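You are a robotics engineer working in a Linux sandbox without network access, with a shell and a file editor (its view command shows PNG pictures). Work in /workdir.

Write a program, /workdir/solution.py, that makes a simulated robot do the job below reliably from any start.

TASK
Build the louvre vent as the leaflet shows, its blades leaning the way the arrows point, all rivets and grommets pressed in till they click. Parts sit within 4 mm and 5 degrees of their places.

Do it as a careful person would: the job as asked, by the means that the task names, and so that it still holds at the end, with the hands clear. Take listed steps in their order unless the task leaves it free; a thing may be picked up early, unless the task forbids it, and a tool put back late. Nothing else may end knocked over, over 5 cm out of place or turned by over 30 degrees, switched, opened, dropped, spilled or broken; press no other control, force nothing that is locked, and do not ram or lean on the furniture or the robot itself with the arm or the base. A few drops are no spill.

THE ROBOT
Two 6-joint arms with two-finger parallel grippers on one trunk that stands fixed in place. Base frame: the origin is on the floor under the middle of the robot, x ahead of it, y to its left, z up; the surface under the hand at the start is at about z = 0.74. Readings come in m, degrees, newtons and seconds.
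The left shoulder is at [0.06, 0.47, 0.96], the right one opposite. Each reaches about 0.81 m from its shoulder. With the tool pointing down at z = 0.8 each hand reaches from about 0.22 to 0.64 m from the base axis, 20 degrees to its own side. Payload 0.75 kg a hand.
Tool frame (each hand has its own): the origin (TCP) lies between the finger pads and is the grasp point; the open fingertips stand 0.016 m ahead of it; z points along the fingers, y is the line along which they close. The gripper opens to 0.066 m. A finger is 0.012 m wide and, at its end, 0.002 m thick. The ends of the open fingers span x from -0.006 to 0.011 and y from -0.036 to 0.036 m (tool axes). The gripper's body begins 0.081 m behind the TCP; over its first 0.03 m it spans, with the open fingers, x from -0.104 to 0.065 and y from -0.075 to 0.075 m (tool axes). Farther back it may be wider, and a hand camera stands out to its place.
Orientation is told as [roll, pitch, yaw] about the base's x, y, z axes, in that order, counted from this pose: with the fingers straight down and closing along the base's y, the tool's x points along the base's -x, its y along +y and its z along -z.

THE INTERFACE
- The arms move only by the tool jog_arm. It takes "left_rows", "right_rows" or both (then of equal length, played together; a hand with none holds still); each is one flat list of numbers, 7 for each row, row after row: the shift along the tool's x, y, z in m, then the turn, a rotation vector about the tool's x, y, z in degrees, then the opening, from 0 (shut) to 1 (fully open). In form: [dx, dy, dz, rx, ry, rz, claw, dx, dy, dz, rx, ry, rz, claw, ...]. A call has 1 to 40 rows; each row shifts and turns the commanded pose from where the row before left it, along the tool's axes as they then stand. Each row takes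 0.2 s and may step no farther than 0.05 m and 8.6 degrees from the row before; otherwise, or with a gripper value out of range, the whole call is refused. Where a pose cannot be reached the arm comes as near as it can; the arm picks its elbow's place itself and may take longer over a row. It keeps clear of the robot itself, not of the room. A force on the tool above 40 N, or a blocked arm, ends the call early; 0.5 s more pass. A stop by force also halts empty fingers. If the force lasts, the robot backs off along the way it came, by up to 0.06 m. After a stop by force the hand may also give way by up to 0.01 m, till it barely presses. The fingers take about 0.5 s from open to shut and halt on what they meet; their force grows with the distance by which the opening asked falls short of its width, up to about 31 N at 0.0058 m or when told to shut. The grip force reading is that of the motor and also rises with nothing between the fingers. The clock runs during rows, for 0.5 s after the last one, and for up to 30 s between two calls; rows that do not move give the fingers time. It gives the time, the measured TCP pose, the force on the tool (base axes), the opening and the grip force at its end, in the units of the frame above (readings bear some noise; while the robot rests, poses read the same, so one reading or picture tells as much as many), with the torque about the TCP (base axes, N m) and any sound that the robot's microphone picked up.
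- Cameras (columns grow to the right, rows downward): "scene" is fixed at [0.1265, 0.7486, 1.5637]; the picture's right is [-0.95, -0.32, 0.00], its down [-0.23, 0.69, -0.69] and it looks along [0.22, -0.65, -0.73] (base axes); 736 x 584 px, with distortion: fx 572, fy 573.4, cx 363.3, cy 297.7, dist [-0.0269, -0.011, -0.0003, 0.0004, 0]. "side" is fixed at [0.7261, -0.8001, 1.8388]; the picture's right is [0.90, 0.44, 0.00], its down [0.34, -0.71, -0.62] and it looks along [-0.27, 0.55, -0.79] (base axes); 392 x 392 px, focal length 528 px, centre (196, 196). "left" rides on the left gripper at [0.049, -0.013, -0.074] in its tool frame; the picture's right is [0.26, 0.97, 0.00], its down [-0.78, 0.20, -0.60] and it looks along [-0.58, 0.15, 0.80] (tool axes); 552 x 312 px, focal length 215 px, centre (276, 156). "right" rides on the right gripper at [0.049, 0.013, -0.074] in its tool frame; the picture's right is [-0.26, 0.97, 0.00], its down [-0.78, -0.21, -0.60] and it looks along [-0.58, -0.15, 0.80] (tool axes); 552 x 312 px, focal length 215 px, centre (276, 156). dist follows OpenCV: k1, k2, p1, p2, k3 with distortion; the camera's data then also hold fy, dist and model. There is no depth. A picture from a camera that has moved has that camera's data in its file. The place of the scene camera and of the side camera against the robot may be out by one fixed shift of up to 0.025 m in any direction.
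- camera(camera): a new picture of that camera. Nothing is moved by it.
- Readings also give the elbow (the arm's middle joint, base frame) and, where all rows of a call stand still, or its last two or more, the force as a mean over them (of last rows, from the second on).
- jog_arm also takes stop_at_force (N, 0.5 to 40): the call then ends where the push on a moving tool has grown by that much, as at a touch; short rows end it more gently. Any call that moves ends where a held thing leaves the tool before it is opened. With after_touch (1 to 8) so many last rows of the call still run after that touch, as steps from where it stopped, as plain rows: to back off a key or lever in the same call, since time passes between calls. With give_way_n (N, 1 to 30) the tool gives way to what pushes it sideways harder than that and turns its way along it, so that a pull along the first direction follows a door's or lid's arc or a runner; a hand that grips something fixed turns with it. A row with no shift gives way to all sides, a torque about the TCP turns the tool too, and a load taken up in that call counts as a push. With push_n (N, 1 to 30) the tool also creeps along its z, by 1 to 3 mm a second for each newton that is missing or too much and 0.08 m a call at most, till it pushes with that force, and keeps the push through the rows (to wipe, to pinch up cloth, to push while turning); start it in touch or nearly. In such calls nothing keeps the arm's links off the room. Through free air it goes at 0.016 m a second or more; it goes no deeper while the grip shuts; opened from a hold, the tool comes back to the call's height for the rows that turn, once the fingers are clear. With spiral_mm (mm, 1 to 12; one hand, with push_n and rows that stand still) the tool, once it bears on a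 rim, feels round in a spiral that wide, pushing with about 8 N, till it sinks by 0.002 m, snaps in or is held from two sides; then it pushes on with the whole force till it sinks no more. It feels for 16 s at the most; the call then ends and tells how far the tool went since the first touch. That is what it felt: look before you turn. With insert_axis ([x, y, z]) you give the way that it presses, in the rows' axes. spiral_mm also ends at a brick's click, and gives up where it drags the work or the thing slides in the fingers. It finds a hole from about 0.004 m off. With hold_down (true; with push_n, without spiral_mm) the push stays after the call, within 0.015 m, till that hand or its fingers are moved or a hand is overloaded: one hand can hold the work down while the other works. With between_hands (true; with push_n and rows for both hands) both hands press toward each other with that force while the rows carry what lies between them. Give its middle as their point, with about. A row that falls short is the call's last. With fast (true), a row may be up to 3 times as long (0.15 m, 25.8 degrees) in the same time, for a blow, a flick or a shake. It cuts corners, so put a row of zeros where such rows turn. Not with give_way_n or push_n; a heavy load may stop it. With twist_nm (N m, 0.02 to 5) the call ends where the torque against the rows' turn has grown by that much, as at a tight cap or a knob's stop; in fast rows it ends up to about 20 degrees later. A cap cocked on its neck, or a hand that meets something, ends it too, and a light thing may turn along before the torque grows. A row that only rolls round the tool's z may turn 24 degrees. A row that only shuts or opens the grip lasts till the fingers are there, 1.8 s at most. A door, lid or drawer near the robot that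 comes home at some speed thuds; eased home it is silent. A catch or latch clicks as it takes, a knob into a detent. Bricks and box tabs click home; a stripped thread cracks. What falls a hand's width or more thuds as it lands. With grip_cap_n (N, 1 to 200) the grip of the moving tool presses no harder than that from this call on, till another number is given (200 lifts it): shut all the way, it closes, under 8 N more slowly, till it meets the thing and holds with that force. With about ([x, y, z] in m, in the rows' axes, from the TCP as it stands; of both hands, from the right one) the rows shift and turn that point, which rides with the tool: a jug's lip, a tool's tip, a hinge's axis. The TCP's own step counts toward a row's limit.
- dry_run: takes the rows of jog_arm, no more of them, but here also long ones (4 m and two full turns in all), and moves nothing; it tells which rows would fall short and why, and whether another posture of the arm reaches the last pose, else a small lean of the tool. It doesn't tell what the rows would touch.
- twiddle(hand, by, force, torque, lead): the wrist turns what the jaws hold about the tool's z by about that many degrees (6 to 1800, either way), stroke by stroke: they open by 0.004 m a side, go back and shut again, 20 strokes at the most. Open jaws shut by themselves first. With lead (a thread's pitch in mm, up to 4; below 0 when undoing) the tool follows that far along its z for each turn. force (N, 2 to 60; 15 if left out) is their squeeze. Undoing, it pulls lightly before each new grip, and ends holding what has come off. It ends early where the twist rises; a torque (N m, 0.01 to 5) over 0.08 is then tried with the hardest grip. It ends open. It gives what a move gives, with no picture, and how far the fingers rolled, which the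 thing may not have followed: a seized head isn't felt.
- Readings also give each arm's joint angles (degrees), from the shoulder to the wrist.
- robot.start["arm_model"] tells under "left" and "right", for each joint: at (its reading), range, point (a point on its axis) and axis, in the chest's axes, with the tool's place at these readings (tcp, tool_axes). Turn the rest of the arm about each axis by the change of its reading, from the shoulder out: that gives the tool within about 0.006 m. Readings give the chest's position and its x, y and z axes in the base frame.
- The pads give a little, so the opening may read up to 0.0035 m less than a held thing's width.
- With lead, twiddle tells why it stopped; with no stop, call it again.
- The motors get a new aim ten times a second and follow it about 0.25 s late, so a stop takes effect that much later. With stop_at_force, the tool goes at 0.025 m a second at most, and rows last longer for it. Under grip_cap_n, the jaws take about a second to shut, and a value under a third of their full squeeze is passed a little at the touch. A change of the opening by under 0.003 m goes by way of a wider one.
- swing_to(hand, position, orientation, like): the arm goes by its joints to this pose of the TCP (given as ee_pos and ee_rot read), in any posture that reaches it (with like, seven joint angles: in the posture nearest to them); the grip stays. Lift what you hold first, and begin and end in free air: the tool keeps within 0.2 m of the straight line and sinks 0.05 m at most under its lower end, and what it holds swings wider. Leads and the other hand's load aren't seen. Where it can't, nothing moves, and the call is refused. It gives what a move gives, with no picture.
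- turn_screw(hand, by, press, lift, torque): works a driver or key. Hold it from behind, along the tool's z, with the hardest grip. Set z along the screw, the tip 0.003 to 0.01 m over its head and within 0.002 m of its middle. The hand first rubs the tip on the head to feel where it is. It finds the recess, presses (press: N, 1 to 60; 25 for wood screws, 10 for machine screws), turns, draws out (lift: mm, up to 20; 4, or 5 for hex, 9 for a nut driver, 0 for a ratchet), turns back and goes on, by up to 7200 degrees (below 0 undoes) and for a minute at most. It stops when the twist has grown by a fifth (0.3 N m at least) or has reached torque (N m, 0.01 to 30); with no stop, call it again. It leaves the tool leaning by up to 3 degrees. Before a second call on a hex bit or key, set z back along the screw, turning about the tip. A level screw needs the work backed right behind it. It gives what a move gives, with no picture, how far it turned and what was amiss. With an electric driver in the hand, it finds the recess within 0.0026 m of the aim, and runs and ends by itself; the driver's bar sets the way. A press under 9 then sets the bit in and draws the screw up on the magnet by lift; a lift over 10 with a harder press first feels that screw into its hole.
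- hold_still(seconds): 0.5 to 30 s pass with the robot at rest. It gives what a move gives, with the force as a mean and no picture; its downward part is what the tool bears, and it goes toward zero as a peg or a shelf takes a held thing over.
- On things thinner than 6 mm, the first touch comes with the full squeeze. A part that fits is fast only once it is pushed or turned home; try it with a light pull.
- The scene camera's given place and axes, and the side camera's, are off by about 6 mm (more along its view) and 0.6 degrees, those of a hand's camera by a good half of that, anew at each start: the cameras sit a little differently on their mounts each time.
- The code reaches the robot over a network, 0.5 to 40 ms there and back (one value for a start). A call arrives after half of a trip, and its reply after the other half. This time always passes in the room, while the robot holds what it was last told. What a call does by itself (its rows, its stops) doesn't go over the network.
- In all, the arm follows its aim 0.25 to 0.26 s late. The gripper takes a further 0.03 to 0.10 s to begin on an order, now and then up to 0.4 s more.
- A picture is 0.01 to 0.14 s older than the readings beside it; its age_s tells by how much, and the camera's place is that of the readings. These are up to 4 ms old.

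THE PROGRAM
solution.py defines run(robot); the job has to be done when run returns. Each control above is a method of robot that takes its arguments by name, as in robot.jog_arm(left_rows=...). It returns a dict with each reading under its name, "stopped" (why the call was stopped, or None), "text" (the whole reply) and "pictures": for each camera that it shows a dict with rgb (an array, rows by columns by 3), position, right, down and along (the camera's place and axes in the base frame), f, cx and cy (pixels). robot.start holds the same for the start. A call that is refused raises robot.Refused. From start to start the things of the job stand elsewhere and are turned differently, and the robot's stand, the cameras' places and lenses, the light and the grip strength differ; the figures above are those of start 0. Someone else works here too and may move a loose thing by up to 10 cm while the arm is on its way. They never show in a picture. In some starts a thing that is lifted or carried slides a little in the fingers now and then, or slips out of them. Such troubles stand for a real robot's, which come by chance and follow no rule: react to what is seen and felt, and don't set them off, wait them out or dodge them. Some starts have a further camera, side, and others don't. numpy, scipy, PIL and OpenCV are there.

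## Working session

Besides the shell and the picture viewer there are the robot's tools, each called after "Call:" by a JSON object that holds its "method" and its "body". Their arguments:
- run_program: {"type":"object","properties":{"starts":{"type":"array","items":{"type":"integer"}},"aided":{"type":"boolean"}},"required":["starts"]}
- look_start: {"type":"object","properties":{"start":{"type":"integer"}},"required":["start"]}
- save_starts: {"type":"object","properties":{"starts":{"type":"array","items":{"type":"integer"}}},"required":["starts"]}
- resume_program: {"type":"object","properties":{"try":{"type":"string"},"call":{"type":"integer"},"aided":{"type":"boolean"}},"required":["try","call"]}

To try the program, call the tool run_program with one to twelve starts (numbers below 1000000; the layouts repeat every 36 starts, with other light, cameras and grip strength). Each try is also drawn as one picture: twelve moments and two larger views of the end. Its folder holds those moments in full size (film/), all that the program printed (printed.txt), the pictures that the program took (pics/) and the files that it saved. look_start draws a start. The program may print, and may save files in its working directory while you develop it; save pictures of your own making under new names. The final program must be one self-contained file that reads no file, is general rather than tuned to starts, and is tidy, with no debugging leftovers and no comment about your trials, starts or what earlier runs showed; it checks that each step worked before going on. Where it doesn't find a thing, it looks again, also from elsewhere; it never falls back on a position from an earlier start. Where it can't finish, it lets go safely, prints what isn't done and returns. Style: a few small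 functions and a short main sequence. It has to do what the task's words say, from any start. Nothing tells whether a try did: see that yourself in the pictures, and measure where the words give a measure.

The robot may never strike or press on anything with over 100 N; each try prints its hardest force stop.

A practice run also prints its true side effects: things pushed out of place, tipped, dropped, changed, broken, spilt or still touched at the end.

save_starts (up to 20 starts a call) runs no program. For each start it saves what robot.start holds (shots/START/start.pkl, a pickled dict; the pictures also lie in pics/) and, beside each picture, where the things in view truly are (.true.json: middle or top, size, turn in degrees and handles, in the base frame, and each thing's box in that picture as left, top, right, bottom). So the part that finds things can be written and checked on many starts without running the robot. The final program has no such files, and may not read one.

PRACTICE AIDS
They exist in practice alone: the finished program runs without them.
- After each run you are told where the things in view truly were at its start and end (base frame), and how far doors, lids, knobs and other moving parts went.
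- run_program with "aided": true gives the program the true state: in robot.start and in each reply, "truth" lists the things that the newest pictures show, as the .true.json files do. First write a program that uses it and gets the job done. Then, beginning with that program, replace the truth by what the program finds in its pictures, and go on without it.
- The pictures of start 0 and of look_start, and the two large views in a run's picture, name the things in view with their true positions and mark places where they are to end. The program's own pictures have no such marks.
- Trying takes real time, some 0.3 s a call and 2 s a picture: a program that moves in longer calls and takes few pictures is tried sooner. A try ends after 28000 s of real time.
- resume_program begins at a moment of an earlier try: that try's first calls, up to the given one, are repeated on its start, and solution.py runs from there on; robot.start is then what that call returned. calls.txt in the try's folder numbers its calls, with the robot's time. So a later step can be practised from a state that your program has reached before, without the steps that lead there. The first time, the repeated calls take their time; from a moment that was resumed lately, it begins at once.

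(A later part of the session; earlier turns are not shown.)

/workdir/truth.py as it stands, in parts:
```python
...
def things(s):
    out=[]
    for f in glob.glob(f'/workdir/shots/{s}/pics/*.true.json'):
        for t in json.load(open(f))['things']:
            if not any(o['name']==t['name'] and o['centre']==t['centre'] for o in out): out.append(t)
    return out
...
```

```bash
cd /workdir; cat src/j_hold.py src/k_main.py
```

```text
# ---------------------------------------------------------------- choosing a grasp

GAPE, NEVER = 10, 1000
Move = namedtuple("Move", "cost arm grasp seat turn")


def strain(arm, T):
    """What it costs the joints to take a pose and to come to it from above."""
    if T[2, 2] > -0.3:
        return NEVER
    margin = min(arm.margin(T), arm.margin(raised(T, 30)))
    return NEVER if margin < 0 else max(0, 12 - margin) ** 2 / 12 + abs(arm.joints(T)[5]) / 2 + 5 * abs(T[2, 1])


def easiest(arm, poses, opening, ignore):
    """The cost and the number of the best of some poses for the hand."""
    costs, best = [strain(arm, T) for T in poses], (NEVER, 0)
    for k in np.argsort(costs):
        if costs[k] >= best[0]:
            break
        room = arm.room(raised(poses[k], 3), opening * MM, ignore)
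        best = min(best, (costs[k] + max(0, 4 - room) * 2 if room > 1 else NEVER, k))
    return best


def plan(cell, part, start, seats):
    """The cheapest way to take a part from the pose start to one of the seats with one grasp."""
    turns, best = part.kind.turns, Move(NEVER, None, None, None, None)
    for grasp, arm in itertools.product(part.kind.grasps, cell.arms):
        if grasp.cost >= best.cost:
            break
        taking, first = easiest(arm, [start @ T @ grasp.pose for T in turns], grasp.width + GAPE, [part])
        for seat in seats if grasp.cost + taking < best.cost else ():
            goal = seat.pose(seat.early)
            placing, last = easiest(arm, [goal @ T @ grasp.pose for T in turns], grasp.width + 4, [part])
            cost = grasp.cost + taking + placing + seat.cost
            if cost < best.cost:
                best = Move(cost, arm, grasp._replace(pose=turns[first] @ grasp.pose), seat, turns[last] @ inv(turns[first]))
    return best


def holes(cell):
    """The rivets' holes in the kit's plate."""
    return [Seat(cell.board, at(-150, 189.5 + 55 * k, PLATE), RIVET_SHAPE.stem) for k in range(4)]


def free(cell, part, seats):
    others = [thing.pose()[:3, 3] for thing in cell.things if thing is not part]
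    return [seat for seat in seats if np.linalg.norm(others - seat.pose()[:3, 3], axis=1).min() > 0.025]


def rests(cell, part):
    """Free places where a part can be set down to be taken anew."""
    board, shape, upright = cell.board, part.shape, part.pose()[2, 2]
    if part.kind is SCREEN:
        return [Seat(board, at(-186, 0, 46.5))]
    if part.kind is FRAME:
        return [Seat(board, at(10, 275, 0) @ spin(Z, yaw)) for yaw in (0, 90, -90)]
    if not part.kind.is_pin:
        return []
    spots = [at(-180, 125, 0), at(-180, -130, 0)]
    lying = [Seat(board, spot @ at(0, 0, shape.radius) @ spin(Z, yaw) @ spin(Y, 90), cost=8) for spot in spots for yaw in (0, 90, 180, 270)]
    standing = [Seat(board, spot @ at(0, 0, shape.stem), cost=2 if part.kind is GROMMET else 8) for spot in spots]
    return free(cell, part, lying * int(upright < 0.5) + (standing + holes(cell) * (part.kind is RIVET)) * int(upright > -0.5))


def next_move(cell, part, seats):
    """Plans the move to a seat or, where that is much easier, to a resting place on the way."""
    best = plan(cell, part, part.pose(), seats)
    for rest in rests(cell, part) if best.cost > 12 else ():
        first = plan(cell, part, part.pose(), [rest])
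        if first.cost + 5 < best.cost:
            cost = first.cost + min(plan(cell, part, rest.pose(), seats).cost, 100) + 5
            best = first._replace(cost=cost) if cost < best.cost else best
    if best.cost >= NEVER:
        raise Trouble(f"no hand can bring the {part.name} to its place")
    return best


# ---------------------------------------------------------------- picking up and putting down

def take_hold(arm, thing, grasp):
    """Shuts the fingers on a thing, steering by the hand's camera."""
    arm.claw = (grasp.width + GAPE) * MM / FULL_OPENING
    arm.travel(raised(thing.pose() @ grasp.pose, 45))
    for within in (2.5, 1.5):
        if not arm.look(thing):
            raise Trouble(f"the {thing.name} is not where it was")
        arm.settle(raised(thing.pose() @ grasp.pose, 16), within)
    arm.glide(thing.pose() @ grasp.pose, 0.03)
    arm.settle(thing.pose() @ grasp.pose, 1.0, 4)
    arm.grip(0)


def grips(arm, grasp):
    return abs(arm.opening / MM - grasp.width + 1) < min(2.5, grasp.width / 3)


def pick(arm, part, grasp):
    take_hold(arm, part, grasp)
    if not grips(arm, grasp):
        raise Trouble(f"the {part.name} was not gripped")
    place = inv(arm.pose()) @ part.pose()
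    part.hand_over(arm, moved_doubt(inv(place) @ pose(FINGERTIP), doubt_of([1, 0.8, 1], [1.5, 1.5, 1])), place)
    arm.held = part
    arm.glide(raised(arm.pose(), 20), 0.04)


def observe(move, slid=1):
    """Looks, with both hands' cameras if the other one watches, at the seat and at the part, which may have slid in the fingers.

    Tells whether each of them was seen."""
    arm, part, carrier = move.arm, move.arm.held, move.seat.carrier
    part.loosen(slid * np.array([0.5, 0.05, 0.5]), slid * np.array([0.3, 1, 0.15]), inv(part.place.value) @ pose(FINGERTIP))
    eyes = [arm] if arm.other().parked else [arm, arm.other()]
    seat_seen = any([eye.look(carrier) for eye in eyes])
    return seat_seen, any([eye.view.sees(part) for eye in reversed(eyes)])


def check_hold(move):
    for slid in (1, 6):
        seat_seen, part_seen = observe(move, slid)
        if part_seen and (seat_seen or not move.seat.depth):
            return
        for arm in () if seat_seen else move.arm.cell.arms:
            arm.flex.fade(1, doubt_of(5, 1))
    raise Trouble(f"the {move.arm.held.name} is not seen " + ("at its place" if part_seen else "in the hand"))


def tool_for(move, out):
    """The hand's pose that holds the part so many mm out of its seat."""
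    return move.seat.pose(out) @ move.turn @ inv(move.arm.held.place.value)


def lag(move, out):
    """By how many mm the held part's hindmost corner has fallen behind."""
    part = move.arm.held
    points = part.shape.surface()
    return ((carry(part.pose(), points) - carry(move.seat.pose(out) @ move.turn, points)) @ move.seat.way()).max() / MM


def descend(move, aside):
    """Lowers the held part step by step, while a large one is watched for catching on a rim. Tells whether it got there."""
    arm, seat = move.arm, move.seat
    for out in sorted({max(seat.depth - step, seat.early) for step in (6, 15, 35, 60)}, reverse=True):
        arm.glide(aside @ tool_for(move, out), 0.02, push=np.zeros(3))
        if not arm.other().parked:
            observe(move, 1.5)
        if lag(move, out) > 3.2:
            return False
    return True


def enter(move):
    """Lines the held part up and lowers it in. A pin that lands on the rim feels for its hole; other parts are lifted and tried again."""
    arm, seat = move.arm, move.seat
    for offset in ((0, 0), (0, 0), (0.8, 0), (-0.8, 0), (0, 0.8), (0, -0.8)):
        aside = pose(seat.pose()[:3, :2] @ offset * MM)
        arm.settle(tool_for(move, seat.depth + 4), 2)
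        check_hold(move)
        arm.settle(aside @ tool_for(move, seat.depth + 3), 0.8)
        if descend(move, aside):
            return
        if arm.held.kind.is_pin:
            arm.relax()
            arm.feel(-seat.way(), 10)
            if lag(move, 0) < 3.2:
                return
        arm.glide(tool_for(move, seat.depth + 4), 0.03)
        if arm.adrift:
            arm.move(tool_for(move, seat.depth + 22))
    raise Trouble(f"the {arm.held.name} does not go in")


def press(arm, T, snaps, forces):
    """Pushes down at a pose, harder and harder, till a pin is heard to snap."""
    for force in forces:
        if arm.cell.snaps == snaps:
            arm.glide(T, push=-Z * force)
    arm.relax()


def release(arm, grasp, way):
    """Opens the fingers a little and draws them back along a way."""
    arm.grip(grasp.width + 5)
    arm.held = None
    arm.glide(pose(way * 25 * MM) @ arm.pose())


def thumb(arm, T, pin, snaps):
    """Presses a pin home with the shut fingertips. The hand held it at the pose T."""
    top = pin.shape.height - 2.6
    arm.grip(0)
    arm.settle(raised(T, top + 4), 1.2)
    press(arm, raised(T, top - 1), snaps, (5, 12, 20, 28))
    arm.glide(raised(arm.pose(), 20))


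def sits(move, part):
    eyes = [move.arm] if move.arm.other().parked else [move.arm.other(), move.arm]
    for eye in eyes:
        eye.look(part.carrier)
    seen, miss = any([eye.view.sees(part) for eye in eyes]), gap(move.seat.pose() @ move.turn, part.pose())
    return seen and np.linalg.norm(miss[:3]) < 3 * MM and np.linalg.norm(miss[3:]) < 3.5 * DEG


def put(move):
    arm, seat, part, cell, snaps = move.arm, move.seat, move.arm.held, move.arm.cell, move.arm.cell.snaps
    arm.travel(tool_for(move, seat.depth + 22))
    if seat.depth and not part.kind.is_pin:
        watch(arm.other(), seat.pose(seat.depth)[:3, 3])
    check_hold(move)
    enter(move)
    last = tool_for(move, 0)
    press(arm, last, snaps, (5, 10, 16) if seat.snaps else ())
    part.hand_over(seat.carrier, doubt_of([1, 1, 1 + seat.early / 4], [1, 1, 0.7]), seat.place @ move.turn)
    cell.jolt()
    release(arm, move.grasp, seat.way())
    if seat.snaps and cell.snaps == snaps:
        thumb(arm, last, part, snaps)
        if cell.snaps == snaps:
            raise Trouble(f"the {part.name} does not click")
    arm.claw = (move.grasp.width + 25) * MM / FULL_OPENING
    arm.glide(raised(arm.pose(), 15))
    if not sits(move, part) and not seat.snaps:
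        raise Trouble(f"the {part.name} does not sit in its place")


def bring(cell, part, seats):
    """Brings a part to one of the seats, by way of resting places if need be."""
    for _ in range(4):
        move = next_move(cell, part, seats)
        pick(move.arm, part, move.grasp)
        put(move)
        if move.seat in seats:
            return
    raise Trouble(f"the {part.name} could not be brought to its place")


# ---------------------------------------------------------------- sliding the board

SWERVE = 0.85
RAILS = [Grasp(grasp_at((x, side * 54.7, 6), lean), 14, cost) for x, lean, cost in ((-185, 0, 0), (-223, 20, 3)) for side in (-1, 1)]


def pull(arm, way):
    """Moves the gripped board along a level way, learning the force that it takes. Tells how far it went."""
    start, push, count = arm.pose(), 14 * unit(way), int(np.linalg.norm(way) / 0.008) + 1
    for share in np.r_[np.arange(1, count + 1) / count, 1]:
        goal = pose(way * share) @ start
        arm.glide(goal, 0.04, push)
        push = np.clip(push + 800 * (goal - arm.pose())[:3, 3], [-26, -10, -4], [26, 10, 4])
    arm.relax()
    return (arm.pose() - start)[:3, 3] * [1, 1, 0]


def next_leg(cell, goal):
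    """The arm, the rail and the way for the next stretch. Each rail turns the board a little, so they are used by turns."""
    way, askew, legs = (goal - cell.board.pose())[:3, 3], gap(cell.board.pose(), goal)[5], []
    riding = [thing for thing in cell.things if thing is cell.board or thing.carrier not in (None, cell.table)]
    for arm, rail in itertools.product(cell.arms, RAILS):
        mends = -np.sign(rail.pose[1, 3] * way[0]) * askew / SWERVE
        length = np.clip((abs(way[0]) + mends) / 2 + 0.004, min(0.02, abs(way[0])), min(0.07, abs(way[0])))
        leg, T = np.array([np.sign(way[0]) * length, np.clip(way[1], -0.05 * length, 0.05 * length), 0]), cell.board.pose() @ rail.pose
        cost = rail.cost + sum(easiest(arm, [end], rail.width + GAPE, ignore)[0] for end, ignore in ((T, []), (pose(leg) @ T, riding)))
        legs.append((cost - 300 * mends, arm, rail, leg))
    cost, *leg = min(legs, key=lambda leg: leg[0])
    if cost > NEVER / 2:
        raise Trouble("no hand can slide the board")
    return leg


def slide_board(cell, goal, within):
    """Slides the board, with all that is on it, by the rails of its comb rack, to within so many mm of the pose goal()."""
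    board = cell.board
    for _ in range(8):
        if abs(goal()[0, 3] - board.pose()[0, 3]) < within * MM:
            return
        arm, rail, leg = next_leg(cell, goal())
        take_hold(arm, board, rail)
        moved, hold = pull(arm, leg), pose(rail.pose[:3, 3])
        arm.grip(rail.width + GAPE)
        swerve = hold @ spin(Z, -np.sign(hold[1, 3]) * SWERVE * moved[0] / DEG) @ inv(hold)
        board.place.value = inv(cell.table.pose()) @ pose(moved) @ board.pose() @ swerve
        board.loosen([2.5, 2.5, 0.1], [0.02, 0.02, 1.2], hold)
        arm.glide(raised(arm.pose(), 50))
        arm.claw = 1.0
        arm.move(raised(board.pose() @ grasp_at((-120, rail.pose[1, 3] / MM, 0), 20), 170))
        arm.look(board)
    raise Trouble("the board does not slide")


# ---------------------------------------------------------------- the job

WORKING_DISTANCE = 0.463


def survey(cell):
    find_housing(cell)
    orient(cell, cell.housing, (0, 118, 8))
    seek(cell, cell.frame)
    orient(cell, cell.frame, (82, 0, 20))


def draw_board_near(cell):
    slide_board(cell, lambda: shift(min(WORKING_DISTANCE - cell.table.pose()[0, 3], 0)) @ cell.table.pose(), 9)


def gather_rivets(cell):
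    """Stands the loose rivets in the plate's holes, where they ride safely with the board."""
    seek(cell, *cell.rivets)
    for rivet in cell.rivets:
        bring(cell, rivet, free(cell, rivet, holes(cell)))


def fit_grommets(cell):
    for grommet, (x, y) in zip(cell.grommets, ((1, -1), (-1, -1), (1, 1), (-1, 1))):
        bring(cell, grommet, [Seat(cell.housing, at(x * 55, y * 122.3, 8), GROMMET_SHAPE.stem, snaps=True)])


def fit_screen(cell):
    bring(cell, cell.screen, [Seat(cell.housing, at(0, 0, 4), 56, 1)])


def fit_combs(cell):
    for comb, side in zip(cell.combs, (-1, 1)):
        bring(cell, comb, [Seat(cell.housing, at(0, side * 86.5, 7) @ spin(Z, -90), 53, 16)])
        cell.landmarks.append(comb)


def fit_blades(cell):
    for blade, slot in zip(cell.blades, (2, 1, 0, 5, 4, 3)):
        right, left = [comb.place.value[:3, 3] for comb in cell.combs]
        between = shift((left + right)[0] / 2) @ spin(Z, heading(left - right) - 90)
        bring(cell, blade, [Seat(cell.housing, between @ at(-49.5 + 24 * slot, 0, 25.5) @ spin(Y, -SLOT_LEAN), 36, 10)])


def fit_frame(cell):
    cell.frame.loosen([4, 4, 1], [1, 1, 2])
    bring(cell, cell.frame, [Seat(cell.housing, at(0, 0, 51), 9)])
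    cell.landmarks[2:] = [cell.frame]


def fit_rivets(cell):
    rivets = sorted(cell.rivets, key=lambda rivet: rivet.pose()[1, 3])
    for rivet, (x, y) in zip(rivets, ((1, -1), (-1, -1), (1, 1), (-1, 1))):
        bring(cell, rivet, [Seat(cell.frame, at(x * 94, y * 62.2, 12), RIVET_SHAPE.stem, snaps=True)])


def run(robot):
    cell = Cell(robot)
    for arm in cell.arms:
        calibrate(arm)
    survey(cell)
    gather_rivets(cell)
    draw_board_near(cell)
    for step in (fit_grommets, fit_screen, fit_combs, fit_blades, fit_frame, fit_rivets):
        step(cell)
    slide_board(cell, cell.table.pose, 8)
    for arm in cell.arms:
        arm.park()
```

```bash
cd /workdir; cat debug.py body.py build.py dims.py t17.py dv.py sh.py lg.sh
```

```text
# ================================================================ development hooks
import pickle, time, traceback
np.set_printoptions(precision=1, suppress=True, linewidth=220)
LOG, TXT, FITS, NP = [], [], [], [0]
def say(*a):
    TXT.append(' '.join(str(x) for x in a))
def show6(e): return np.r_[e[:3] * 1e3, e[3:] / DEG].round(1)
class Spy:
    def __init__(s, robot): s.r = robot; s.start = robot.start; s.Refused = robot.Refused; s.n = 0; s.truth = robot.start.get('truth'); s.t = 0
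    def __getattr__(s, name):
        def call(**k):
            s.n += 1
            try: r = getattr(s.r, name)(**k)
            except s.r.Refused as e: say('REFUSED', s.n, name, e); LOG.append((name, k, str(e))); raise
            LOG.append((name, k, {a: (b if a != 'pictures' else {c: {u: v for u, v in p.items() if u != 'rgb'} for c, p in b.items()}) for a, b in r.items()}))
            s.t = r.get('t', s.t)
            if name == 'camera': NP[0] += 1; s.truth = r.get('truth')
            else:
                extra = [l for l in r['text'].split('\n') if not l.startswith(('t:', 'left_', 'right_', 'chest', 'left joints', 'right joints'))]
                if extra or r['stopped']: say(f'  ! call {s.n} t{s.t}', r['stopped'], ' | '.join(extra)[:300])
            return r
        return call
_fit = View.fit
def fit(self, shape, function, others=()):
    a = function(); q = _fit(self, shape, function, others); b = function()
    name = next((t.name for t in self.cell.things if t.shape is shape), 'all')
    FITS.append((NP[0], self.arm.hand, name, q, a, b, self.arm.opening, self.arm.mount.value, None))
    if q > 0: say(f'    pic {NP[0]} {self.arm.hand[0]} {name} q{q:.2f}', show6(gap(a, b)))
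    return q
View.fit = fit
_best = View.best_of
def best_of(self, shape, poses, doubt, others=()):
    q, T = _best(self, shape, poses, doubt, others)
    if q > 0.5 or len(poses) > 1: say(f'    best pic {NP[0]} q{q:.2f}', None if T is None else (T[:3, 3] * 1e3, T[:3, 2].round(1), round(heading(T[:3, 0]))))
    return q, T
View.best_of = best_of
SPY = []
def stamp(): return f'[call {SPY[0].n} t{SPY[0].t:.0f}]'
def traced(name, before=None, after=None):
    f = globals()[name]
    def g(*a, **k):
        if before: say(name, stamp(), before(*a, **k))
        try: r = f(*a, **k)
        except Trouble as e:
            if not hasattr(e, 'told'): e.told = 1; say('TROUBLE', stamp(), name, e)
            raise
        if after: say(name + ' ->', stamp(), after(r, *a, **k))
        return r
    globals()[name] = g
def lean_of(T): return round(np.arccos(np.clip(-T[2, 2], -1, 1)) / DEG)
traced('next_move', None, lambda m, cell, part, seats: f'{part.name} {m.arm.hand} cost {m.cost:.1f} lean {lean_of(part.pose() @ m.grasp.pose)}>{lean_of(m.seat.pose() @ m.turn @ m.grasp.pose)} from {(inv(cell.board.pose()) @ part.pose())[:3, 3] * 1e3} to {m.seat.place[:3, 3] * 1e3} final {m.seat in seats}')
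traced('take_hold', None, lambda r, arm, thing, grasp: f'opening {arm.opening * 1e3:.1f} err {show6(gap(thing.pose() @ grasp.pose, arm.pose()))} q {arm.q / DEG}')
traced('seek', lambda cell, *p: p[0].name, lambda r, cell, *p: [((inv(cell.board.pose()) @ x.pose())[:3, 3] * 1e3).round().tolist() + [round(float(x.pose()[2, 2]), 1), round(heading(x.pose()[:3, 0]))] for x in p])
traced('next_leg', None, lambda r, cell, goal: f'{r[0].hand} rail {r[1].pose[:3, 3] * 1e3} leg {r[2] * 1e3} left {show6(gap(cell.board.pose(), goal))}')
traced('pull', None, lambda r, arm, way: f'{r * 1e3} F {arm.force}')
traced('slide_board', None, lambda r, cell, goal, w: f'{show6(gap(cell.board.pose(), goal()))} board {cell.board.pose()[:3,3]*1e3} {heading(cell.board.pose()[:3,0]):.1f}')
traced('sits', None, lambda r, move, part: f'{r} {part.name} {show6(gap(move.seat.pose() @ move.turn, part.pose()))}')
traced('orient', None, lambda r, cell, thing, mark: f'{thing.name} {heading(thing.pose()[:3,0]):.0f}')
traced('thumb', lambda *a: '')
for n in ('pick', 'put', 'check_hold', 'press', 'find_housing'): traced(n)
_lag, _descend, _feel, _odds, MOVE = lag, descend, Arm.feel, View.odds, []
def miss_of(move, out): return show6(gap(move.seat.pose(out) @ move.turn, move.arm.held.pose()) ) if not move.arm.held.kind.is_pin else show6(gap(move.seat.pose(out), move.arm.held.pose() @ inv(move.turn)))
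def lag(move, out):
    r = _lag(move, out); say(f'  at {out:.0f} lag {r:.1f}', miss_of(move, out), 'F', move.arm.force); return r
def descend(move, aside):
    say('  lined', stamp(), miss_of(move, move.seat.depth + 3)); return _descend(move, aside)
def odds(self, thing, turned):
    r = _odds(self, thing, turned); say(f'    odds {r:.1f}'); return r
View.odds = odds
def truth_of(cell, thing, centre):
    p = carry(thing.pose(), np.array(centre) * MM)
    T = [t for t in cell.robot.truth or [] if thing.name in t['name']]
    if T:
        t = min(T, key=lambda t: np.linalg.norm(t['centre'] - p)); say('  truth', thing.name, (t['centre'] - p) * 1e3, t['yaw'], t['tilt'])
def guarded(main):
    def run(robot):
        t0 = time.process_time(); spy = Spy(robot); SPY[:] = [spy]
        try: main(spy)
        except Exception: say(traceback.format_exc()[-900:]); print(traceback.format_exc()[-200:])
        open('log.txt', 'w').write('\n'.join(TXT) + '\n')
        pickle.dump(({k: v for k, v in robot.start.items() if k != 'pictures'}, LOG, FITS), open('log.pkl', 'wb'))
        print('calls', spy.n, 'pics', NP[0], 'sim', spy.t, 'cpu', round(time.process_time() - t0))
    return run
_sits = sits
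def sits(move, part):
    _sits(move, part); return True
_bring = bring
def bring(cell, part, seats):
    try: _bring(cell, part, seats)
    except Trouble as e:
        say('FAILED', part.name, e); cell.fails += 1
        for arm in cell.arms:
            if arm.held:
                arm.relax(); arm.grip(arm.opening / MM + 8); arm.held.hand_over(cell.board, doubt_of(3,3)); arm.held=None
            if not arm.parked: arm.grip(arm.opening / MM + 4); arm.glide(raised(arm.pose(),40))
        if cell.fails > 2: raise
Cell.fails = 0
import glob,sys
core=''.join(open(f).read() for f in sorted(glob.glob('/workdir/src/*.py')))
if __name__=='__main__':
    s=core
    if len(sys.argv)>1: s+=open('/workdir/debug.py').read()+(open(sys.argv[1]).read() if sys.argv[1]!='dev' else '')+'\nrun = guarded(run)\n'
    compile(s,'solution.py','exec');open('/workdir/solution.py','w').write(s);print(len(s.split('\n')),'lines')
# generic refit of the numbers in shape functions: dims.fit(spec, items)
exec(open('dv.py').read())
import re
SRC=open('src/e_shapes.py').read()
def source(name): return re.search(r'def %s\(.*?(?=\n\n\n)'%name,SRC,re.S).group(0)
def make(name,vals):
    s=re.sub(r'(?<![\w.])(\d+\.?\d*|PLATE|TABLE)(?![\w.])',lambda m:f'({vals[m.group(1)]!r})' if m.group(1) in vals else m.group(1),source(name));g=dict(globals());exec(s,g);return g[name]()
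def fit(spec,items,rounds=4,fixed={},aims={}):
    """spec: {function: [literals]}; items: (image file, mask, T, functions, others)"""
    keys=[(f,l) for f in spec for l in spec[f]];v0=np.array([float(eval(l)) for f,l in keys]);v=v0.copy();Ts=[it[2] for it in items]
    v0=np.array([aims.get(k,x) for k,x in zip(keys,v0)])
    w=np.array([1/fixed.get(k,2.0)**2 for k in keys]);ims=[edge_image(rgb_of(it[0])).astype(np.float16) for it in items]
    for r in range(rounds):
        vals={f:{l:float(v[i]+1e-4*np.sin(i+1)) for i,(g,l) in enumerate(keys) if g==f} for f in spec};S={f:make(f,vals[f]) for f in spec};D={f:np.zeros((len(S[f].edges),3,len(keys))) for f in spec}
        for i,(f,l) in enumerate(keys): D[f][:,:,i]=(make(f,{**vals[f],l:vals[f][l]+1e-7}).edges-S[f].edges).mean(1)/1e-7
        H=np.diag(w);g=w*(v0-v);back=[];Q=[]
        for n,(it,im) in enumerate(zip(items,ims)):
            whole=Shape();whole.edges=np.concatenate([S[f].edges for f in it[3]]);whole.boxes=np.concatenate([S[f].boxes for f in it[3]])
            p=Probes(im.astype(np.float32),it[1],whole,Ts[n],it[4],4)
            if p.count<15: back.append(None);continue
            o,t=p.nearest_edges();Q.append(t.sum()/p.weight.sum());t=t/(1+(o/.7)**2)*.3
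            A=p.jacobian;B=np.einsum('ni,nik->nk',A[:,:3],np.concatenate([D[f] for f in it[3]])[p.index])
            N=np.linalg.inv((A.T*t)@A+np.linalg.inv(doubt_of(3,1)));C=(A.T*t)@B;a=(A.T*t)@o
            H=H+(B.T*t)@B-C.T@N@C;g=g+(B.T*t)@o-C.T@N@a;back.append((N,C,a))
        dv=np.linalg.solve(H,g)*(r>0);v=v+dv
        for n,b in enumerate(back):
            if b: Ts[n]=Ts[n]@nudge(b[0]@(b[2]-b[1]@dv))
        print('round',r,'quality',round(np.mean(Q),4),len(Q),flush=True)
    sd=np.sqrt(np.diag(np.linalg.inv(H)))
    for f in spec: print(f,' '.join(f'{l}>{v[i]:.1f}'+(f'(±{sd[i]:.1f})' if sd[i]>.25 else '') for i,(g,l) in enumerate(keys) if g==f))
    return Ts
SHAPES={'housing':housing_shape(),**{k.name:k.shape for k in(GROMMET,RIVET,SCREEN,COMB,BLADE,FRAME)}}
def collect(runs,name,functions,keep=lambda run,n,names:True,q=.55,step=1):
    items=[]
    for run in runs:
        d,start,LOG,FITS,pics=load(run)
        for n in sorted({f[0] for f in FITS}):
            F={f[2]:f for f in FITS if f[0]==n and f[3]>SEEN}
            if name in F and F[name][3]>q and keep(run,n,F):
                f=F[name];items.append((pics[n],finger_mask(f[7],f[6]),f[5],functions,[(SHAPES[k],g[5]) for k,g in F.items() if k in SHAPES and k!=name and k+'_shape' not in functions]))
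    return items[::step]
exec(open('dims.py').read())
s=SRC
s=s.replace("rect((-69, 69), (-78.5, 78.5), 4)","rect((-69, 69), (-78.5, 78.5), 9.1).rect((-69, 69), (-78.5, 78.5), 4.1)").replace("(s * 78.5, s * 92.6), (0, 4))","(s * 78.5, s * 92.6), (4.1, 9.1))").replace("(-92.6, 92.6), (0, 4))","(-92.6, 92.6), (4.1, 9.1))")
SRC=s
runs=[f'012_start{k}' for k in (0,3,6,8,13,22,26,34)]
items=collect(runs,'all',['housing_shape','board_shape'],lambda r,n,F:'screen' not in F,step=2)
fit({'housing_shape':'103.5 95.5 60 82 92.6 69 78.5 9.1 4.1 85.3 85.5 139 8 25.2 106.2 130.8 118.5 55 122.3 4.3 94 62.2 3'.split(),
 'board_shape':'245.2 123.3 399 398 TABLE 225.2 130 166.5 381 PLATE 150 189.5 55 3.1 230 135 47.6 61.8 14 235 50 285 62.7 76.9 5.8 64 140.1 151.8 98.1 114.6 86.5'.split()},items,14,
 {('housing_shape','55'):.1,('housing_shape','122.3'):.2,('board_shape','55'):.03,('board_shape','150'):.2,('board_shape','285'):.2,('board_shape','PLATE'):.05,('housing_shape','8'):.05,('board_shape','14'):.1},{('board_shape','PLATE'):14,('housing_shape','8'):10,('housing_shape','60'):62,('housing_shape','122.3'):122})
import pickle,glob,json,sys,time,build
exec(build.core)
np.set_printoptions(precision=2,suppress=True,linewidth=200)
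_d=open('/workdir/dev.py').read();exec(_d[_d.index('def campose'):])
def load(run):
    d=glob.glob(f'/workdir/runs/*{run}*')[0];start,LOG,FITS=pickle.load(open(d+'/log.pkl','rb'))
    pics=[f for f in sorted(glob.glob(d+'/pics/*.png'),key=lambda f:int(f.split('/')[-1].split('_')[0])) if not f.split('/')[-1].startswith('000_')]
    return d,start,LOG,FITS,[None]+pics
def rgb_of(f): return cv2.imread(f)[:,:,::-1].copy()
def aims(LOG):
    A={}
    for n,(name,k,r) in enumerate(LOG):
        if isinstance(r,str): continue
        if name=='swing_to': A[k['hand']]=pose(k['position'],Rotation.from_euler('xyz',k['orientation'],degrees=True).as_matrix()@DOWN)
        for h in('left','right'):
            for row in np.reshape(k.get(h+'_rows',[]),(-1,7)): A[h]=A[h]@nudge(np.r_[row[:3],row[3:6]*DEG])
        yield n+1,name,k,r,dict(A)
# sh.py run cols scale picnos... : pictures with fitted outlines
exec(open('dv.py').read())
d,start,LOG,FITS,pics=load(sys.argv[1]);S={'board':board_shape(),'housing':housing_shape(),**{k.name:k.shape for k in(GROMMET,RIVET,SCREEN,COMB,BLADE,FRAME)}}
ims=[]
for a in sys.argv[4:]:
    n=int(a.rstrip('r'));F=[f for f in FITS if f[0]==n and f[2] in S and a[-1]!='r'];rgb=rgb_of(pics[n])
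    im=draw(rgb,[(S[f[2]].seen_from(inv(f[5])[:3,3]),f[5]) for f in F],finger_mask(F[0][7],F[0][6]) if F else None,s=float(sys.argv[3]),gamma=.65)
    cv2.putText(im,f'{n} '+' '.join(f'{f[2]}{f[3]:.2f}' for f in F),(3,14),0,.5,(0,255,255));ims.append(im)
sheet(ims,int(sys.argv[2]))
#!/bin/bash
# lg.sh run [verbose] : short log
if [ -z "$2" ]; then X='^    pic .* q0.[5-9]'; else X='NOTHING'; fi
grep -v -e "all q0.[5-9]" -e "board q0.[5-9]" -e "housing q0.[5-9]" -e "^    best" -e "^seek \[" -e "^next_leg" -e "^take_hold" -e "^pull" -e "$X" runs/*$1/log.txt | sed '/^Traceback/,$d; /File "/,$d' | sed 's/  */ /g; s/\[ /[/g; s/-0\. /0 /g; s/\. / /g; s/\[call /[/; s/ -> / /; s/ ! call / !/' | cut -c1-200
```

View /workdir/start0/pics/000_scene.png

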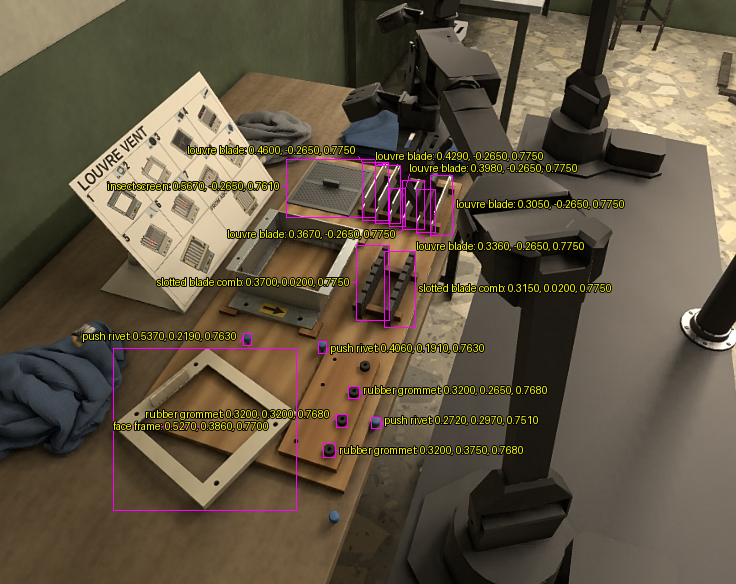

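```bash
cd /workdir; ls runs runs/012_start0; ./lg.sh 012_start0 | tail -90
```

```text
runs:
003_start0
004_start34
005_start4
006_start15
006_start18
006_start21
006_start7
007_start7
008_start15
009_start15
010_start7
011_start15
011_start34
011_start35
011_start4
012_start0
012_start13
012_start22
012_start26
012_start3
012_start34
012_start6
012_start8

runs/012_start0:
calls.txt
film
film.png
log.pkl
log.txt
pics
printed.txt
solution.py
 lined [73 t179] [0.9 -0.4 0.4 -0.1 -0.2 0.3]
 at 6 lag 6.5 [1.9 -1.6 6.4 -0.5 -0.7 0.2] F [-3.6 2.5 14.8]
 !76 t198.7 None the left tool went since the first touch: [-0.0019, 0.0037, -0.0042]
 at 0 lag 8.4 [5 -2 8 -1.8 -2 1.1] F [-2.2 -1.6 4.1]
 pic 24 l rivet q0.49 [0 -0.5 -0.1 0.6 -0.5 0 ]
 lined [85 t210] [0 0.4 -0.2 0 -0.1 0.1]
 at 6 lag 4.5 [1.4 -1.6 4.4 -0.5 -0.3 0.1] F [-1.3 1.1 8.9]
 !88 t230.5 None the left tool went since the first touch: [0.0, -0.0001, -0.0038]
 at 0 lag 2.8 [5.7 -4.1 2.4 -2 -2.4 0.6] F [8.7 -7.3 8.8]
sits [93 t236] True rivet [0.2 0.9 -0.5 -0.2 0 0 ]
next_move [93 t236] rivet left cost 0.4 lean 10>10 from [-119.9 170.6 12 ] to [-150 299.5 13.3] final True
 lined [114 t264] [-0.4 0.1 0.5 0 0.1 -0.2]
 at 6 lag -0.3 [-0.1 0.4 -0.3 0.1 0.3 0.3] F [-0.2 -1.6 2.3]
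 at 0 lag -0.1 [-0.4 0.3 -0.1 0.1 0.4 -0.2] F [0.4 1.7 4.6]
sits [121 t272] True rivet [0.2 0.1 0.3 -0.2 0 0 ]
next_move [121 t272] rivet left cost 1.2 lean 10>10 from [-246.5 439.6 -0.1] to [-150 354.5 13.3] final True
 lined [136 t295] [-0.1 0.1 0.6 -0.1 0.1 0.2]
 at 6 lag 1.2 [-0.3 0.1 1.2 0 -0.1 -0.1] F [0.1 0.6 2.1]
 at 0 lag 0.3 [0.8 -0.1 0.3 0 -0.2 -0.1] F [-2 1.3 1.6]
sits [143 t303] True rivet [0.4 -0.5 0.5 0.1 -0.2 0 ]
slide_board [181 t364] [-2.5 0.6 0 0 0 0.1] board [465.5 19.8 753.4] -0.1
next_move [181 t364] grommet left cost 9.6 lean 20>20 from [-205 189.5 12.8] to [-180 -130 6.5] final False
 lined [196 t401] [0.3 -0.5 -0.5 -0.2 -0.1 0 ]
 at 0 lag -1.0 [-0.1 0.7 -1.1 0.2 0.1 0.1] F [-3 8.2 1.8]
sits [202 t408] True grommet [-0.3 1.4 -1.1 -0.3 -0.1 0 ]
next_move [202 t408] grommet right cost 0.9 lean 10>10 from [-181 -129 5.4] to [55 -122.3 8 ] final True
 lined [216 t443] [-0.7 0 -0.5 0 0.2 0 ]
 at 0 lag 0.9 [-0.7 -0.8 0.9 -0.2 0.3 0 ] F [-4.3 -3.1 3.3]
 !218 t444.9 None heard: snap
 at 0 lag 1.0 [-0.4 -0.3 0.9 -0.1 0.2 0 ] F [-1.5 -1.2 4.3]
sits [223 t450] True grommet [0.1 -0.2 0.5 0.1 -0.1 0 ]
next_move [223 t450] grommet left cost 9.5 lean 20>20 from [-205 244.5 12.8] to [-180 -130 6.5] final False
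 lined [240 t492] [-0.7 -0.4 -0.4 0.1 -0.3 -0.1]
 at 0 lag 0.8 [-0.3 -0.3 0.7 -0.1 -0.5 -0.1] F [0.2 -1.7 0.7]
sits [246 t498] True grommet [-0.4 0.9 -0.9 -0.3 -0.1 0 ]
next_move [246 t498] grommet right cost 0.6 lean 10>10 from [-180.8 -129.4 5.6] to [-55 -122.3 8 ] final True
 lined [261 t532] [0.1 0.3 -0.5 0.2 -0.1 0.1]
 at 0 lag 5.2 [1.5 1 5.1 0.4 -0.6 0 ] F [-1 -2.9 6.9]
 !264 t539.1 stopped in row 1 (right hand): it sank and bears again, or is held from two sides; the commanded pose is now the measured one the right tool went since the first touch: [-0.0012, -0.001, 
 at 0 lag 0.4 [0.7 1.2 0.2 1.3 -1.3 -0.3] F [-0.4 -0.5 5.1]
sits [269 t544] True grommet [0.3 -0.1 0.4 0 -0.1 0 ]
next_move [269 t544] grommet left cost 1.4 lean 10>10 from [-205 299.5 12.8] to [55 122.3 8 ] final True
 lined [286 t581] [-0.6 0.3 0.2 0.2 0.1 0 ]
 at 0 lag 0.4 [1.1 0.1 0.3 0.1 -0.3 0.2] F [1.7 -0.3 3.7]
 !288 t583.5 None heard: snap
 at 0 lag -0.1 [0.9 0 -0.2 0.1 -0.3 0.2] F [0.9 0.2 3.7]
sits [293 t589] True grommet [-0.2 0.4 0.4 0.1 -0.2 0 ]
next_move [293 t589] grommet left cost 1.5 lean 10>10 from [-205 354.5 12.8] to [-55 122.3 8 ] final True
 lined [306 t615] [-0.1 0.3 0.9 0.2 -0.1 -0.1]
 at 0 lag 0.3 [0.2 -0.4 0.2 0.1 -0.1 -0.2] F [-0.4 -0.5 4 ]
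 at 0 lag 0.7 [1.1 -0.9 0.6 0 -0.3 0.1] F [0.3 -0.8 3.3]
 !309 t619.1 None heard: snap
sits [314 t624] True grommet [-0.2 -0.1 0.4 0.3 -0.1 0 ]
next_move [314 t624] screen right cost 11.5 lean 20>20 from [42 -285.5 0 ] to [0 0 4.] final True
 lined [331 t662] [0.8 0.2 0.5 0.2 -0.2 0 ]
 at 50 lag -5.1 [0.6 -1.2 -5.7 -0.1 -0.3 0 ] F [0.4 1.1 0.8]
 at 41 lag -2.3 [0.7 -0.1 -3.2 -0.5 -0.1 0 ] F [-5.7 -7.7 -0.4]
 at 21 lag -4.6 [-1 -1.4 -5.8 -0.5 0.3 0 ] F [-2.4 -2.6 1.7]
 at 1 lag 4.6 [1.2 0.8 4.1 -0.1 -0.2 0 ] F [1.3 4.5 13 ]
 lined [350 t681] [-0.3 -0.1 -1.7 -0.2 0.1 0.1]
 at 50 lag -4.2 [-0.2 -1.3 -4.4 0 0.1 0 ] F [1.5 2.4 1.3]
 at 41 lag 2.0 [1.4 1.8 1.2 0.1 -0.5 0 ] F [-1.7 -3.2 1.5]
 at 21 lag -1.9 [-0.5 0.2 -2.3 0.2 0 0.1] F [0.9 1.9 0.9]
 at 1 lag 4.5 [1.2 1.2 4.2 0.1 -0.2 0.1] F [-6.4 -8.1 4.3]
 lined [366 t697] [0.1 -0.4 0 0 0 0.1]
 at 50 lag -3.5 [-0.3 -1.4 -4.7 -0.3 0.5 0.1] F [-6.8 -10.1 -0.4]
 at 41 lag -4.6 [-1.4 -1.5 -5.5 -0.4 0.1 0.1] F [-2.2 -3.3 1.4]
 at 21 lag -1.8 [0.6 1.4 -2.2 -0.1 -0.2 0.1] F [-7 -9.1 0.2]
 at 1 lag 4.6 [1.4 0.6 4.2 0 -0.2 0.2] F [0.1 5 14.1]
 lined [383 t713] [-0.6 0.1 -0.8 -0.2 -0.1 0.3]
 at 50 lag 2.5 [-1.6 -0.8 0.8 -0.6 0.5 -0.2] F [-0.8 -0.4 2.1]
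 at 41 lag 0.5 [-0.2 -0.8 -0.4 -0.4 0.2 -0.4] F [6 8.3 -0.4]
 at 21 lag -2.9 [-1.3 -1.4 -3.8 -0.5 0.1 0 ] F [-3 -4.6 1.5]
 at 1 lag 4.7 [-0.9 -1.2 4.3 -0.1 -0.2 0 ] F [-5.2 -7.2 6.5]
 lined [404 t738] [-1.3 -1.1 -5.9 -0.3 0.2 -0.1]
 at 50 lag 2.5 [0.9 1.2 0.5 1 -0.4 0.1] F [-5.9 -8.9 -0.5]
 at 41 lag -0.7 [0.2 -0.6 -1.1 -0.1 0.2 -0.3] F [-6.3 -10.2 -0.5]
 at 21 lag -1.6 [-0.1 -0.5 -2.8 -0.5 0.3 -0.1] F [-3.3 -2.7 1 ]
 at 1 lag 4.6 [1.5 1 4.2 0 -0.2 0 ] F [-2.1 -1.4 6.8]
 lined [425 t760] [0.4 -0.8 0.4 -0.1 0.1 -0.2]
 at 50 lag 1.3 [1.3 -0.4 1.3 0 0 -0.1] F [1.3 1.7 1.8]
 at 41 lag -0.6 [0.5 -0.8 -0.6 0 0 -0.2] F [1.9 3.1 2 ]
 at 21 lag 1.9 [0.9 -0.9 1.2 0.3 -0.2 -0.1] F [1.3 1.6 1.7]
 at 1 lag 4.5 [1.2 1.2 4.3 0 -0.1 -0.1] F [-6 -9.4 2.8]
TROUBLE [438 t774] put the screen does not go in
FAILED screen the screen does not go in
TROUBLE [444 t783] next_move no hand can bring the comb to its place
FAILED comb no hand can bring the comb to its place
TROUBLE [448 t789] next_move no hand can bring the comb to its place
FAILED comb no hand can bring the comb to its place
```

```bash
cd /workdir; for s in 3 13 22 34; do echo "=== $s"; ./lg.sh 012_start$s | grep -v "^ at \|^ lined" | head -40; done; cat runs/012_start13/printed.txt | cut -c1-300 | head -30
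```

```text
=== 3
 odds 200.3
 odds 191.1
orient [9 t18] housing 2
seek [11 t24] [[11.0, 284.0, -3.0, 1.0, 0]]
 odds 127.5
 odds 102.8
orient [13 t36] frame 1
TROUBLE [76 t217] seek a rivet was not found
=== 13
 pic 4 l all q0.49 [0.7 -1.3 3.8 -0.2 0.8 -0.4]
 pic 4 l housing q0.49 [-0.1 0 0.1 0 0.1 0 ]
 odds 119.5
 odds 126.2
 odds 180.2
 odds 168.7
 odds 107.7
 odds 107.6
 odds 180.1
 odds 167.9
orient [21 t76] housing -2
 pic 8 l all q0.46 [0 0 0 0 0 0.]
seek [24 t92] [[5.0, 335.0, -3.0, 1.0, -1]]
 pic 9 l all q0.44 [0 0 0 0 0 0.]
 odds 132.7
 odds 108.6
orient [26 t105] frame -1
 pic 10 l all q0.40 [0 0 0 0 0 0.]
 pic 11 l all q0.46 [0 0 0 0 0 0.]
 pic 12 l all q0.49 [-2.8 2.4 -0.7 0.1 -0.1 -0.3]
 pic 14 l all q0.49 [-0.1 3 -1.4 0.5 0 0.2]
 pic 16 l all q0.42 [0 0 0 0 0 0.]
seek [40 t146] [[-52.0, 211.0, 12.0, 1.0, 0], [-194.0, 461.0, -5.0, -0.0, 78], [-171.0, 440.0, 0.0, 1.0, 0], [-106.0, 163.0, 12.0, 1.0, 0]]
next_move [40 t146] rivet left cost 0.3 lean 10>10 from [-51.6 210.7 12.1] to [-150 299.5 13.3] final True
 pic 17 l all q0.37 [0 0 0 0 0 0.]
 pic 18 l all q0.30 [0 0 0 0 0 0.]
 pic 19 l all q0.30 [0 0 0 0 0 0.]
 pic 19 l board q0.43 [0 0 0 0 0 0.]
 pic 19 l rivet q0.48 [0.6 0.7 -0.5 -0.3 -0.6 0 ]
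 pic 20 l all q0.38 [0 0 0 0 0 0.]
 pic 20 l board q0.43 [0 0 0 0 0 0.]
TROUBLE [51 t163] check_hold the rivet is not seen at its place
FAILED rivet the rivet is not seen at its place
next_move [55 t169] rivet left cost 20.6 lean 0>15 from [-194.3 461.4 -4.8] to [-180 125 7.2] final False
 pic 21 l all q0.33 [0 0 0 0 0 0.]
 pic 22 l all q0.48 [0.5 0.1 -2.2 0 0 0 ]
 pic 23 l all q0.40 [0 0 0 0 0 0.]
 pic 23 l board q0.37 [0 0 0 0 0 0.]
 pic 24 l all q0.38 [0 0 0 0 0 0.]
 pic 24 l board q0.32 [0 0 0 0 0 0.]
=== 22
 odds 182.3
 odds 173.9
orient [9 t18] housing 1
seek [11 t24] [[9.0, 367.0, -4.0, 1.0, 119]]
 odds 168.7
 odds 137.9
orient [13 t38] frame 120
TROUBLE [89 t262] seek a rivet was not found
=== 34
 odds 250.1
 odds 239.6
orient [9 t21] housing 2
seek [11 t27] [[10.0, 297.0, -3.0, 1.0, -1]]
 odds 144.7
 odds 117.4
orient [13 t40] frame -2
 !43 t164.9 stopped in row 38 (right hand): the force on the tool passed its limit at 40 N (the readings are from after the stop); the commanded pose is now the measured one stops so far: 1, the harde
TROUBLE [43 t165] seek the right arm was stopped
n.py", line 886, in look_at
 arm.travel(max(poses, key=lambda T: min(arm.margin(T), arm.room(T, FULL_OPENING) - 15, 5)))
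 ~~~~~~~~~~^^^^^^^^^^^^^^^^^^^^^^^^^^^^^^^^^^^^^^^^^^^^^^^^^^^^^^^^^^^^^^^^^^^^^^^^^^^^^^^^^
ion.py", line 1131, in check_hold
    raise Trouble(f"the {move.arm.held.name} is not seen " + ("at its place" if part_seen else "in the hand"))
<run_path>.Trouble: the rivet is not seen at its place

calls 94 pics 30 sim 259.7 cpu 57
```

```bash
cd /workdir; grep -h "heard\|left the\|slip" runs/*/log.txt | sed 's/.*None//; s/[0-9]//g' | cut -c1-90 | sort | uniq -c; cat truth.py; cat fake.py | head -80
```

```text
      3   ! call  t. stopped in row  (right hand): it sank and bears again, or is held from two si
      3  heard: pop
     15  heard: snap
import json,glob,pickle,numpy as np
def things(s):
    out=[]
    for f in glob.glob(f'/workdir/shots/{s}/pics/*.true.json'):
        for t in json.load(open(f))['things']:
            if not any(o['name']==t['name'] and o['centre']==t['centre'] for o in out): out.append(t)
    return out
if __name__=='__main__':
  for s in range(36):
    T=things(s)
    d=pickle.load(open(f'shots/{s}/start.pkl','rb'))
    names=sorted(set(t['name'] for t in T))
    print('START',s,list(d['pictures']),d['left_ee_pos'],d['right_ee_pos'],d['chest position'], np.round(d['pictures']['scene']['position'],2))
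    for n in names:
        L=[t for t in T if t['name']==n]
        if n=='louvre blade': L=sorted(L,key=lambda t:t['centre'][0]); L=[L[0],L[-1]]
        print('  ',n[:12],' '.join(f"{t['centre'][0]:.3f},{t['centre'][1]:.3f},{t['centre'][2]:.3f}/{t['yaw']:.0f}"+(f"t{t['tilt']}" if t['tilt'] else '') for t in L))
# offline stand-in: ideal arms, perfect sight. Checks code paths, clearances, reach and time.
src=open('offl.py').read();exec(src[:src.index('OUT=[]')])
class Fake:
    Refused=RuntimeError
    def __init__(s,start):
        s.start=start;s.t=0;s.n=0;s.cmd={};s.open={'left':.066,'right':.066};s.low=[];s.cell=None
        s.T={h:pose(start[h+'_ee_pos'],Rotation.from_euler('xyz',start[h+'_ee_rot'],degrees=True).as_matrix()@DOWN) for h in s.open}
    def reply(s,text=''):
        r={'stopped':None,'text':text}
        for h,T in s.T.items(): r.update({h+'_ee_pos':T[:3,3],h+'_ee_rot':Rotation.from_matrix(T[:3,:3]@DOWN).as_euler('xyz',degrees=True),h+'_opening':s.open[h],h+'_wrist_force':[0,0,0]})
        return r
    def go(s,h):
        q=joints_for(h,s.cmd[h]);q=q+sag(h,q+sag(h,q));p=joints_for(h,s.T[h]);s.T[h]=chain(h,np.clip(p,q-FRICTION,q+FRICTION))[0]
    def swing_to(s,hand,position,orientation,like):
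        s.cmd[hand]=pose(position,Rotation.from_euler('xyz',orientation,degrees=True).as_matrix()@DOWN);s.go(hand);s.t+=1.5;return s.reply()
    def jog_arm(s,**k):
        h='left' if 'left_rows' in k else 'right';s.n+=1;s.t+=.5;o='left' if h=='right' else 'right'
        for row in np.reshape(k[h+'_rows'],(-1,7)):
            s.cmd[h]=s.cmd[h]@nudge(np.r_[row[:3],row[3:6]*DEG]);s.go(h);s.open[h]=row[6]*FULL_OPENING;s.t+=.2
            s.low.append((HAND_SHAPE.distance(carry(inv(s.T[o])@s.T[h],hand_points(.06))),s.n))
        return s.reply()
class View:
    def __init__(s,arm): s.arm=arm;s.cell=arm.cell;PIC[0]+=1
    def locate(s): return True
    def sees(s,t): return True
    def odds(s,t,T): return 10*T[0,0]
PIC=[0]
def calibrate(arm): arm.swing(joints_for(arm.hand, hand_pose((0.36, arm.side * 0.17, 1.04), 0, 15)))
def find_housing(cell): pass
def seek(cell,*parts):
    for p in parts:
        if p.place.value[2,3]<-.1: p.place.value=free(cell,p,holes(cell))[0].place
def grips(arm,g): return True
def lag(m,o): return 0
_press=press
def press(arm,T,snaps,forces): _press(arm,T,snaps,forces[:1]);arm.cell.snaps+=bool(forces)
_watch=watch
def watch(arm,point):
    _watch(arm,point);e=arm.eye();d=point-e[:3,3];W.append(f'{arm.hand[0]}{np.linalg.norm(d)*100:.0f}/{np.arccos(-unit(d)[2])/DEG:.0f}/{heading(d):.0f}')
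if __name__=='__main__':
  for s in map(int,sys.argv[1:]):
    cell=setup(s);f=Fake(cell.robot.start);cell.robot=f;Cell_=Cell;Cell=lambda r:cell;W=[];PIC[0]=0;t0=time.time()
    try: run(f)
    except Trouble as e: print('TROUBLE',e)
    Cell=Cell_;print(s,f'sim {f.t:.0f} calls {f.n} pics {PIC[0]} nearest hands {min(f.low)[0]*1e3:.0f}@{min(f.low)[1]} cpu {time.time()-t0:.0f}',' '.join(W),flush=True)
```

```bash
cd /workdir; export OMP_NUM_THREADS=1 OPENBLAS_NUM_THREADS=1; python3 sh.py 012_start13 3 1 4 9 12 17 19 20 && echo ok; grep -n "best\|identify" runs/012_start3/log.txt | head -30; python3 - <<'E'
from truth import things
for s in (3,13,22,34):
    print(s,[ (t['name'][5:10],[round(c,3) for c in t['centre']],t['tilt']) for t in things(s) if 'rivet' in t['name'] or 'frame' in t['name']])
E
```

```text
ok
3:    best pic 3 q0.72 (array([525.1,  59.7, 757.9]), array([0. , 0.1, 1. ]), 4)
12:    best pic 5 q0.76 (array([531.6, 356.5, 748.8]), array([-0., -0.,  1.]), 0)
23:    best pic 8 q0.58 (array([300.1, 457.2, 764.4]), array([0., 0., 1.]), 0)
26:    best pic 9 q0.54 (array([480.7, 479.5, 752.5]), array([0., 0., 1.]), 0)
28:    best pic 10 q0.61 (array([293.6, 198. , 764.4]), array([-0.,  0.,  1.]), 0)
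31:    best pic 11 q0.52 (array([405.5, 358.5, 764.5]), array([-0., -0.,  1.]), 0)
32:    best pic 11 q0.65 (array([406.6, 360. , 759.8]), array([ 1., -0., -0.]), -180)
33:    best pic 11 q0.52 (array([406.7, 358.1, 759.8]), array([ 0.9,  0.4, -0. ]), -72)
34:    best pic 11 q0.50 (array([415.2, 359.8, 759.7]), array([-1.,  0., -0.]), -1)
35:    best pic 11 q0.51 (array([414.4, 361.5, 759.7]), array([-0.9, -0.4,  0. ]), -157)
39:    best pic 13 q0.54 (array([479.7, 479.6, 752.9]), array([0., 0., 1.]), 0)
42:    best pic 15 q0.53 (array([479.7, 480.1, 753. ]), array([-0.,  0.,  1.]), 0)
46:    best pic 18 q0.52 (array([479.6, 480.4, 752.7]), array([-0.,  0.,  1.]), 0)
49:    best pic 20 q0.54 (array([479.6, 480.3, 752.8]), array([-0.,  0.,  1.]), 0)
3 [('frame', [0.535, 0.355, 0.77], 0), ('rivet', [0.298, 0.198, 0.763], 0), ('rivet', [0.307, 0.458, 0.763], 0), ('rivet', [0.413, 0.358, 0.759], 90)]
13 [('frame', [0.551, 0.304, 0.769], 4), ('rivet', [0.498, 0.181, 0.763], 0), ('rivet', [0.443, 0.133, 0.763], 0), ('rivet', [0.354, 0.434, 0.747], 90)]
22 [('frame', [0.533, 0.439, 0.77], 0), ('rivet', [0.288, 0.476, 0.751], 0), ('rivet', [0.461, 0.236, 0.763], 0), ('rivet', [0.57, 0.266, 0.763], 0)]
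34 [('frame', [0.536, 0.167, 0.77], 0), ('rivet', [0.302, 0.343, 0.747], 90), ('rivet', [0.417, 0.305, 0.751], 0), ('rivet', [0.319, 0.004, 0.763], 0)]
```

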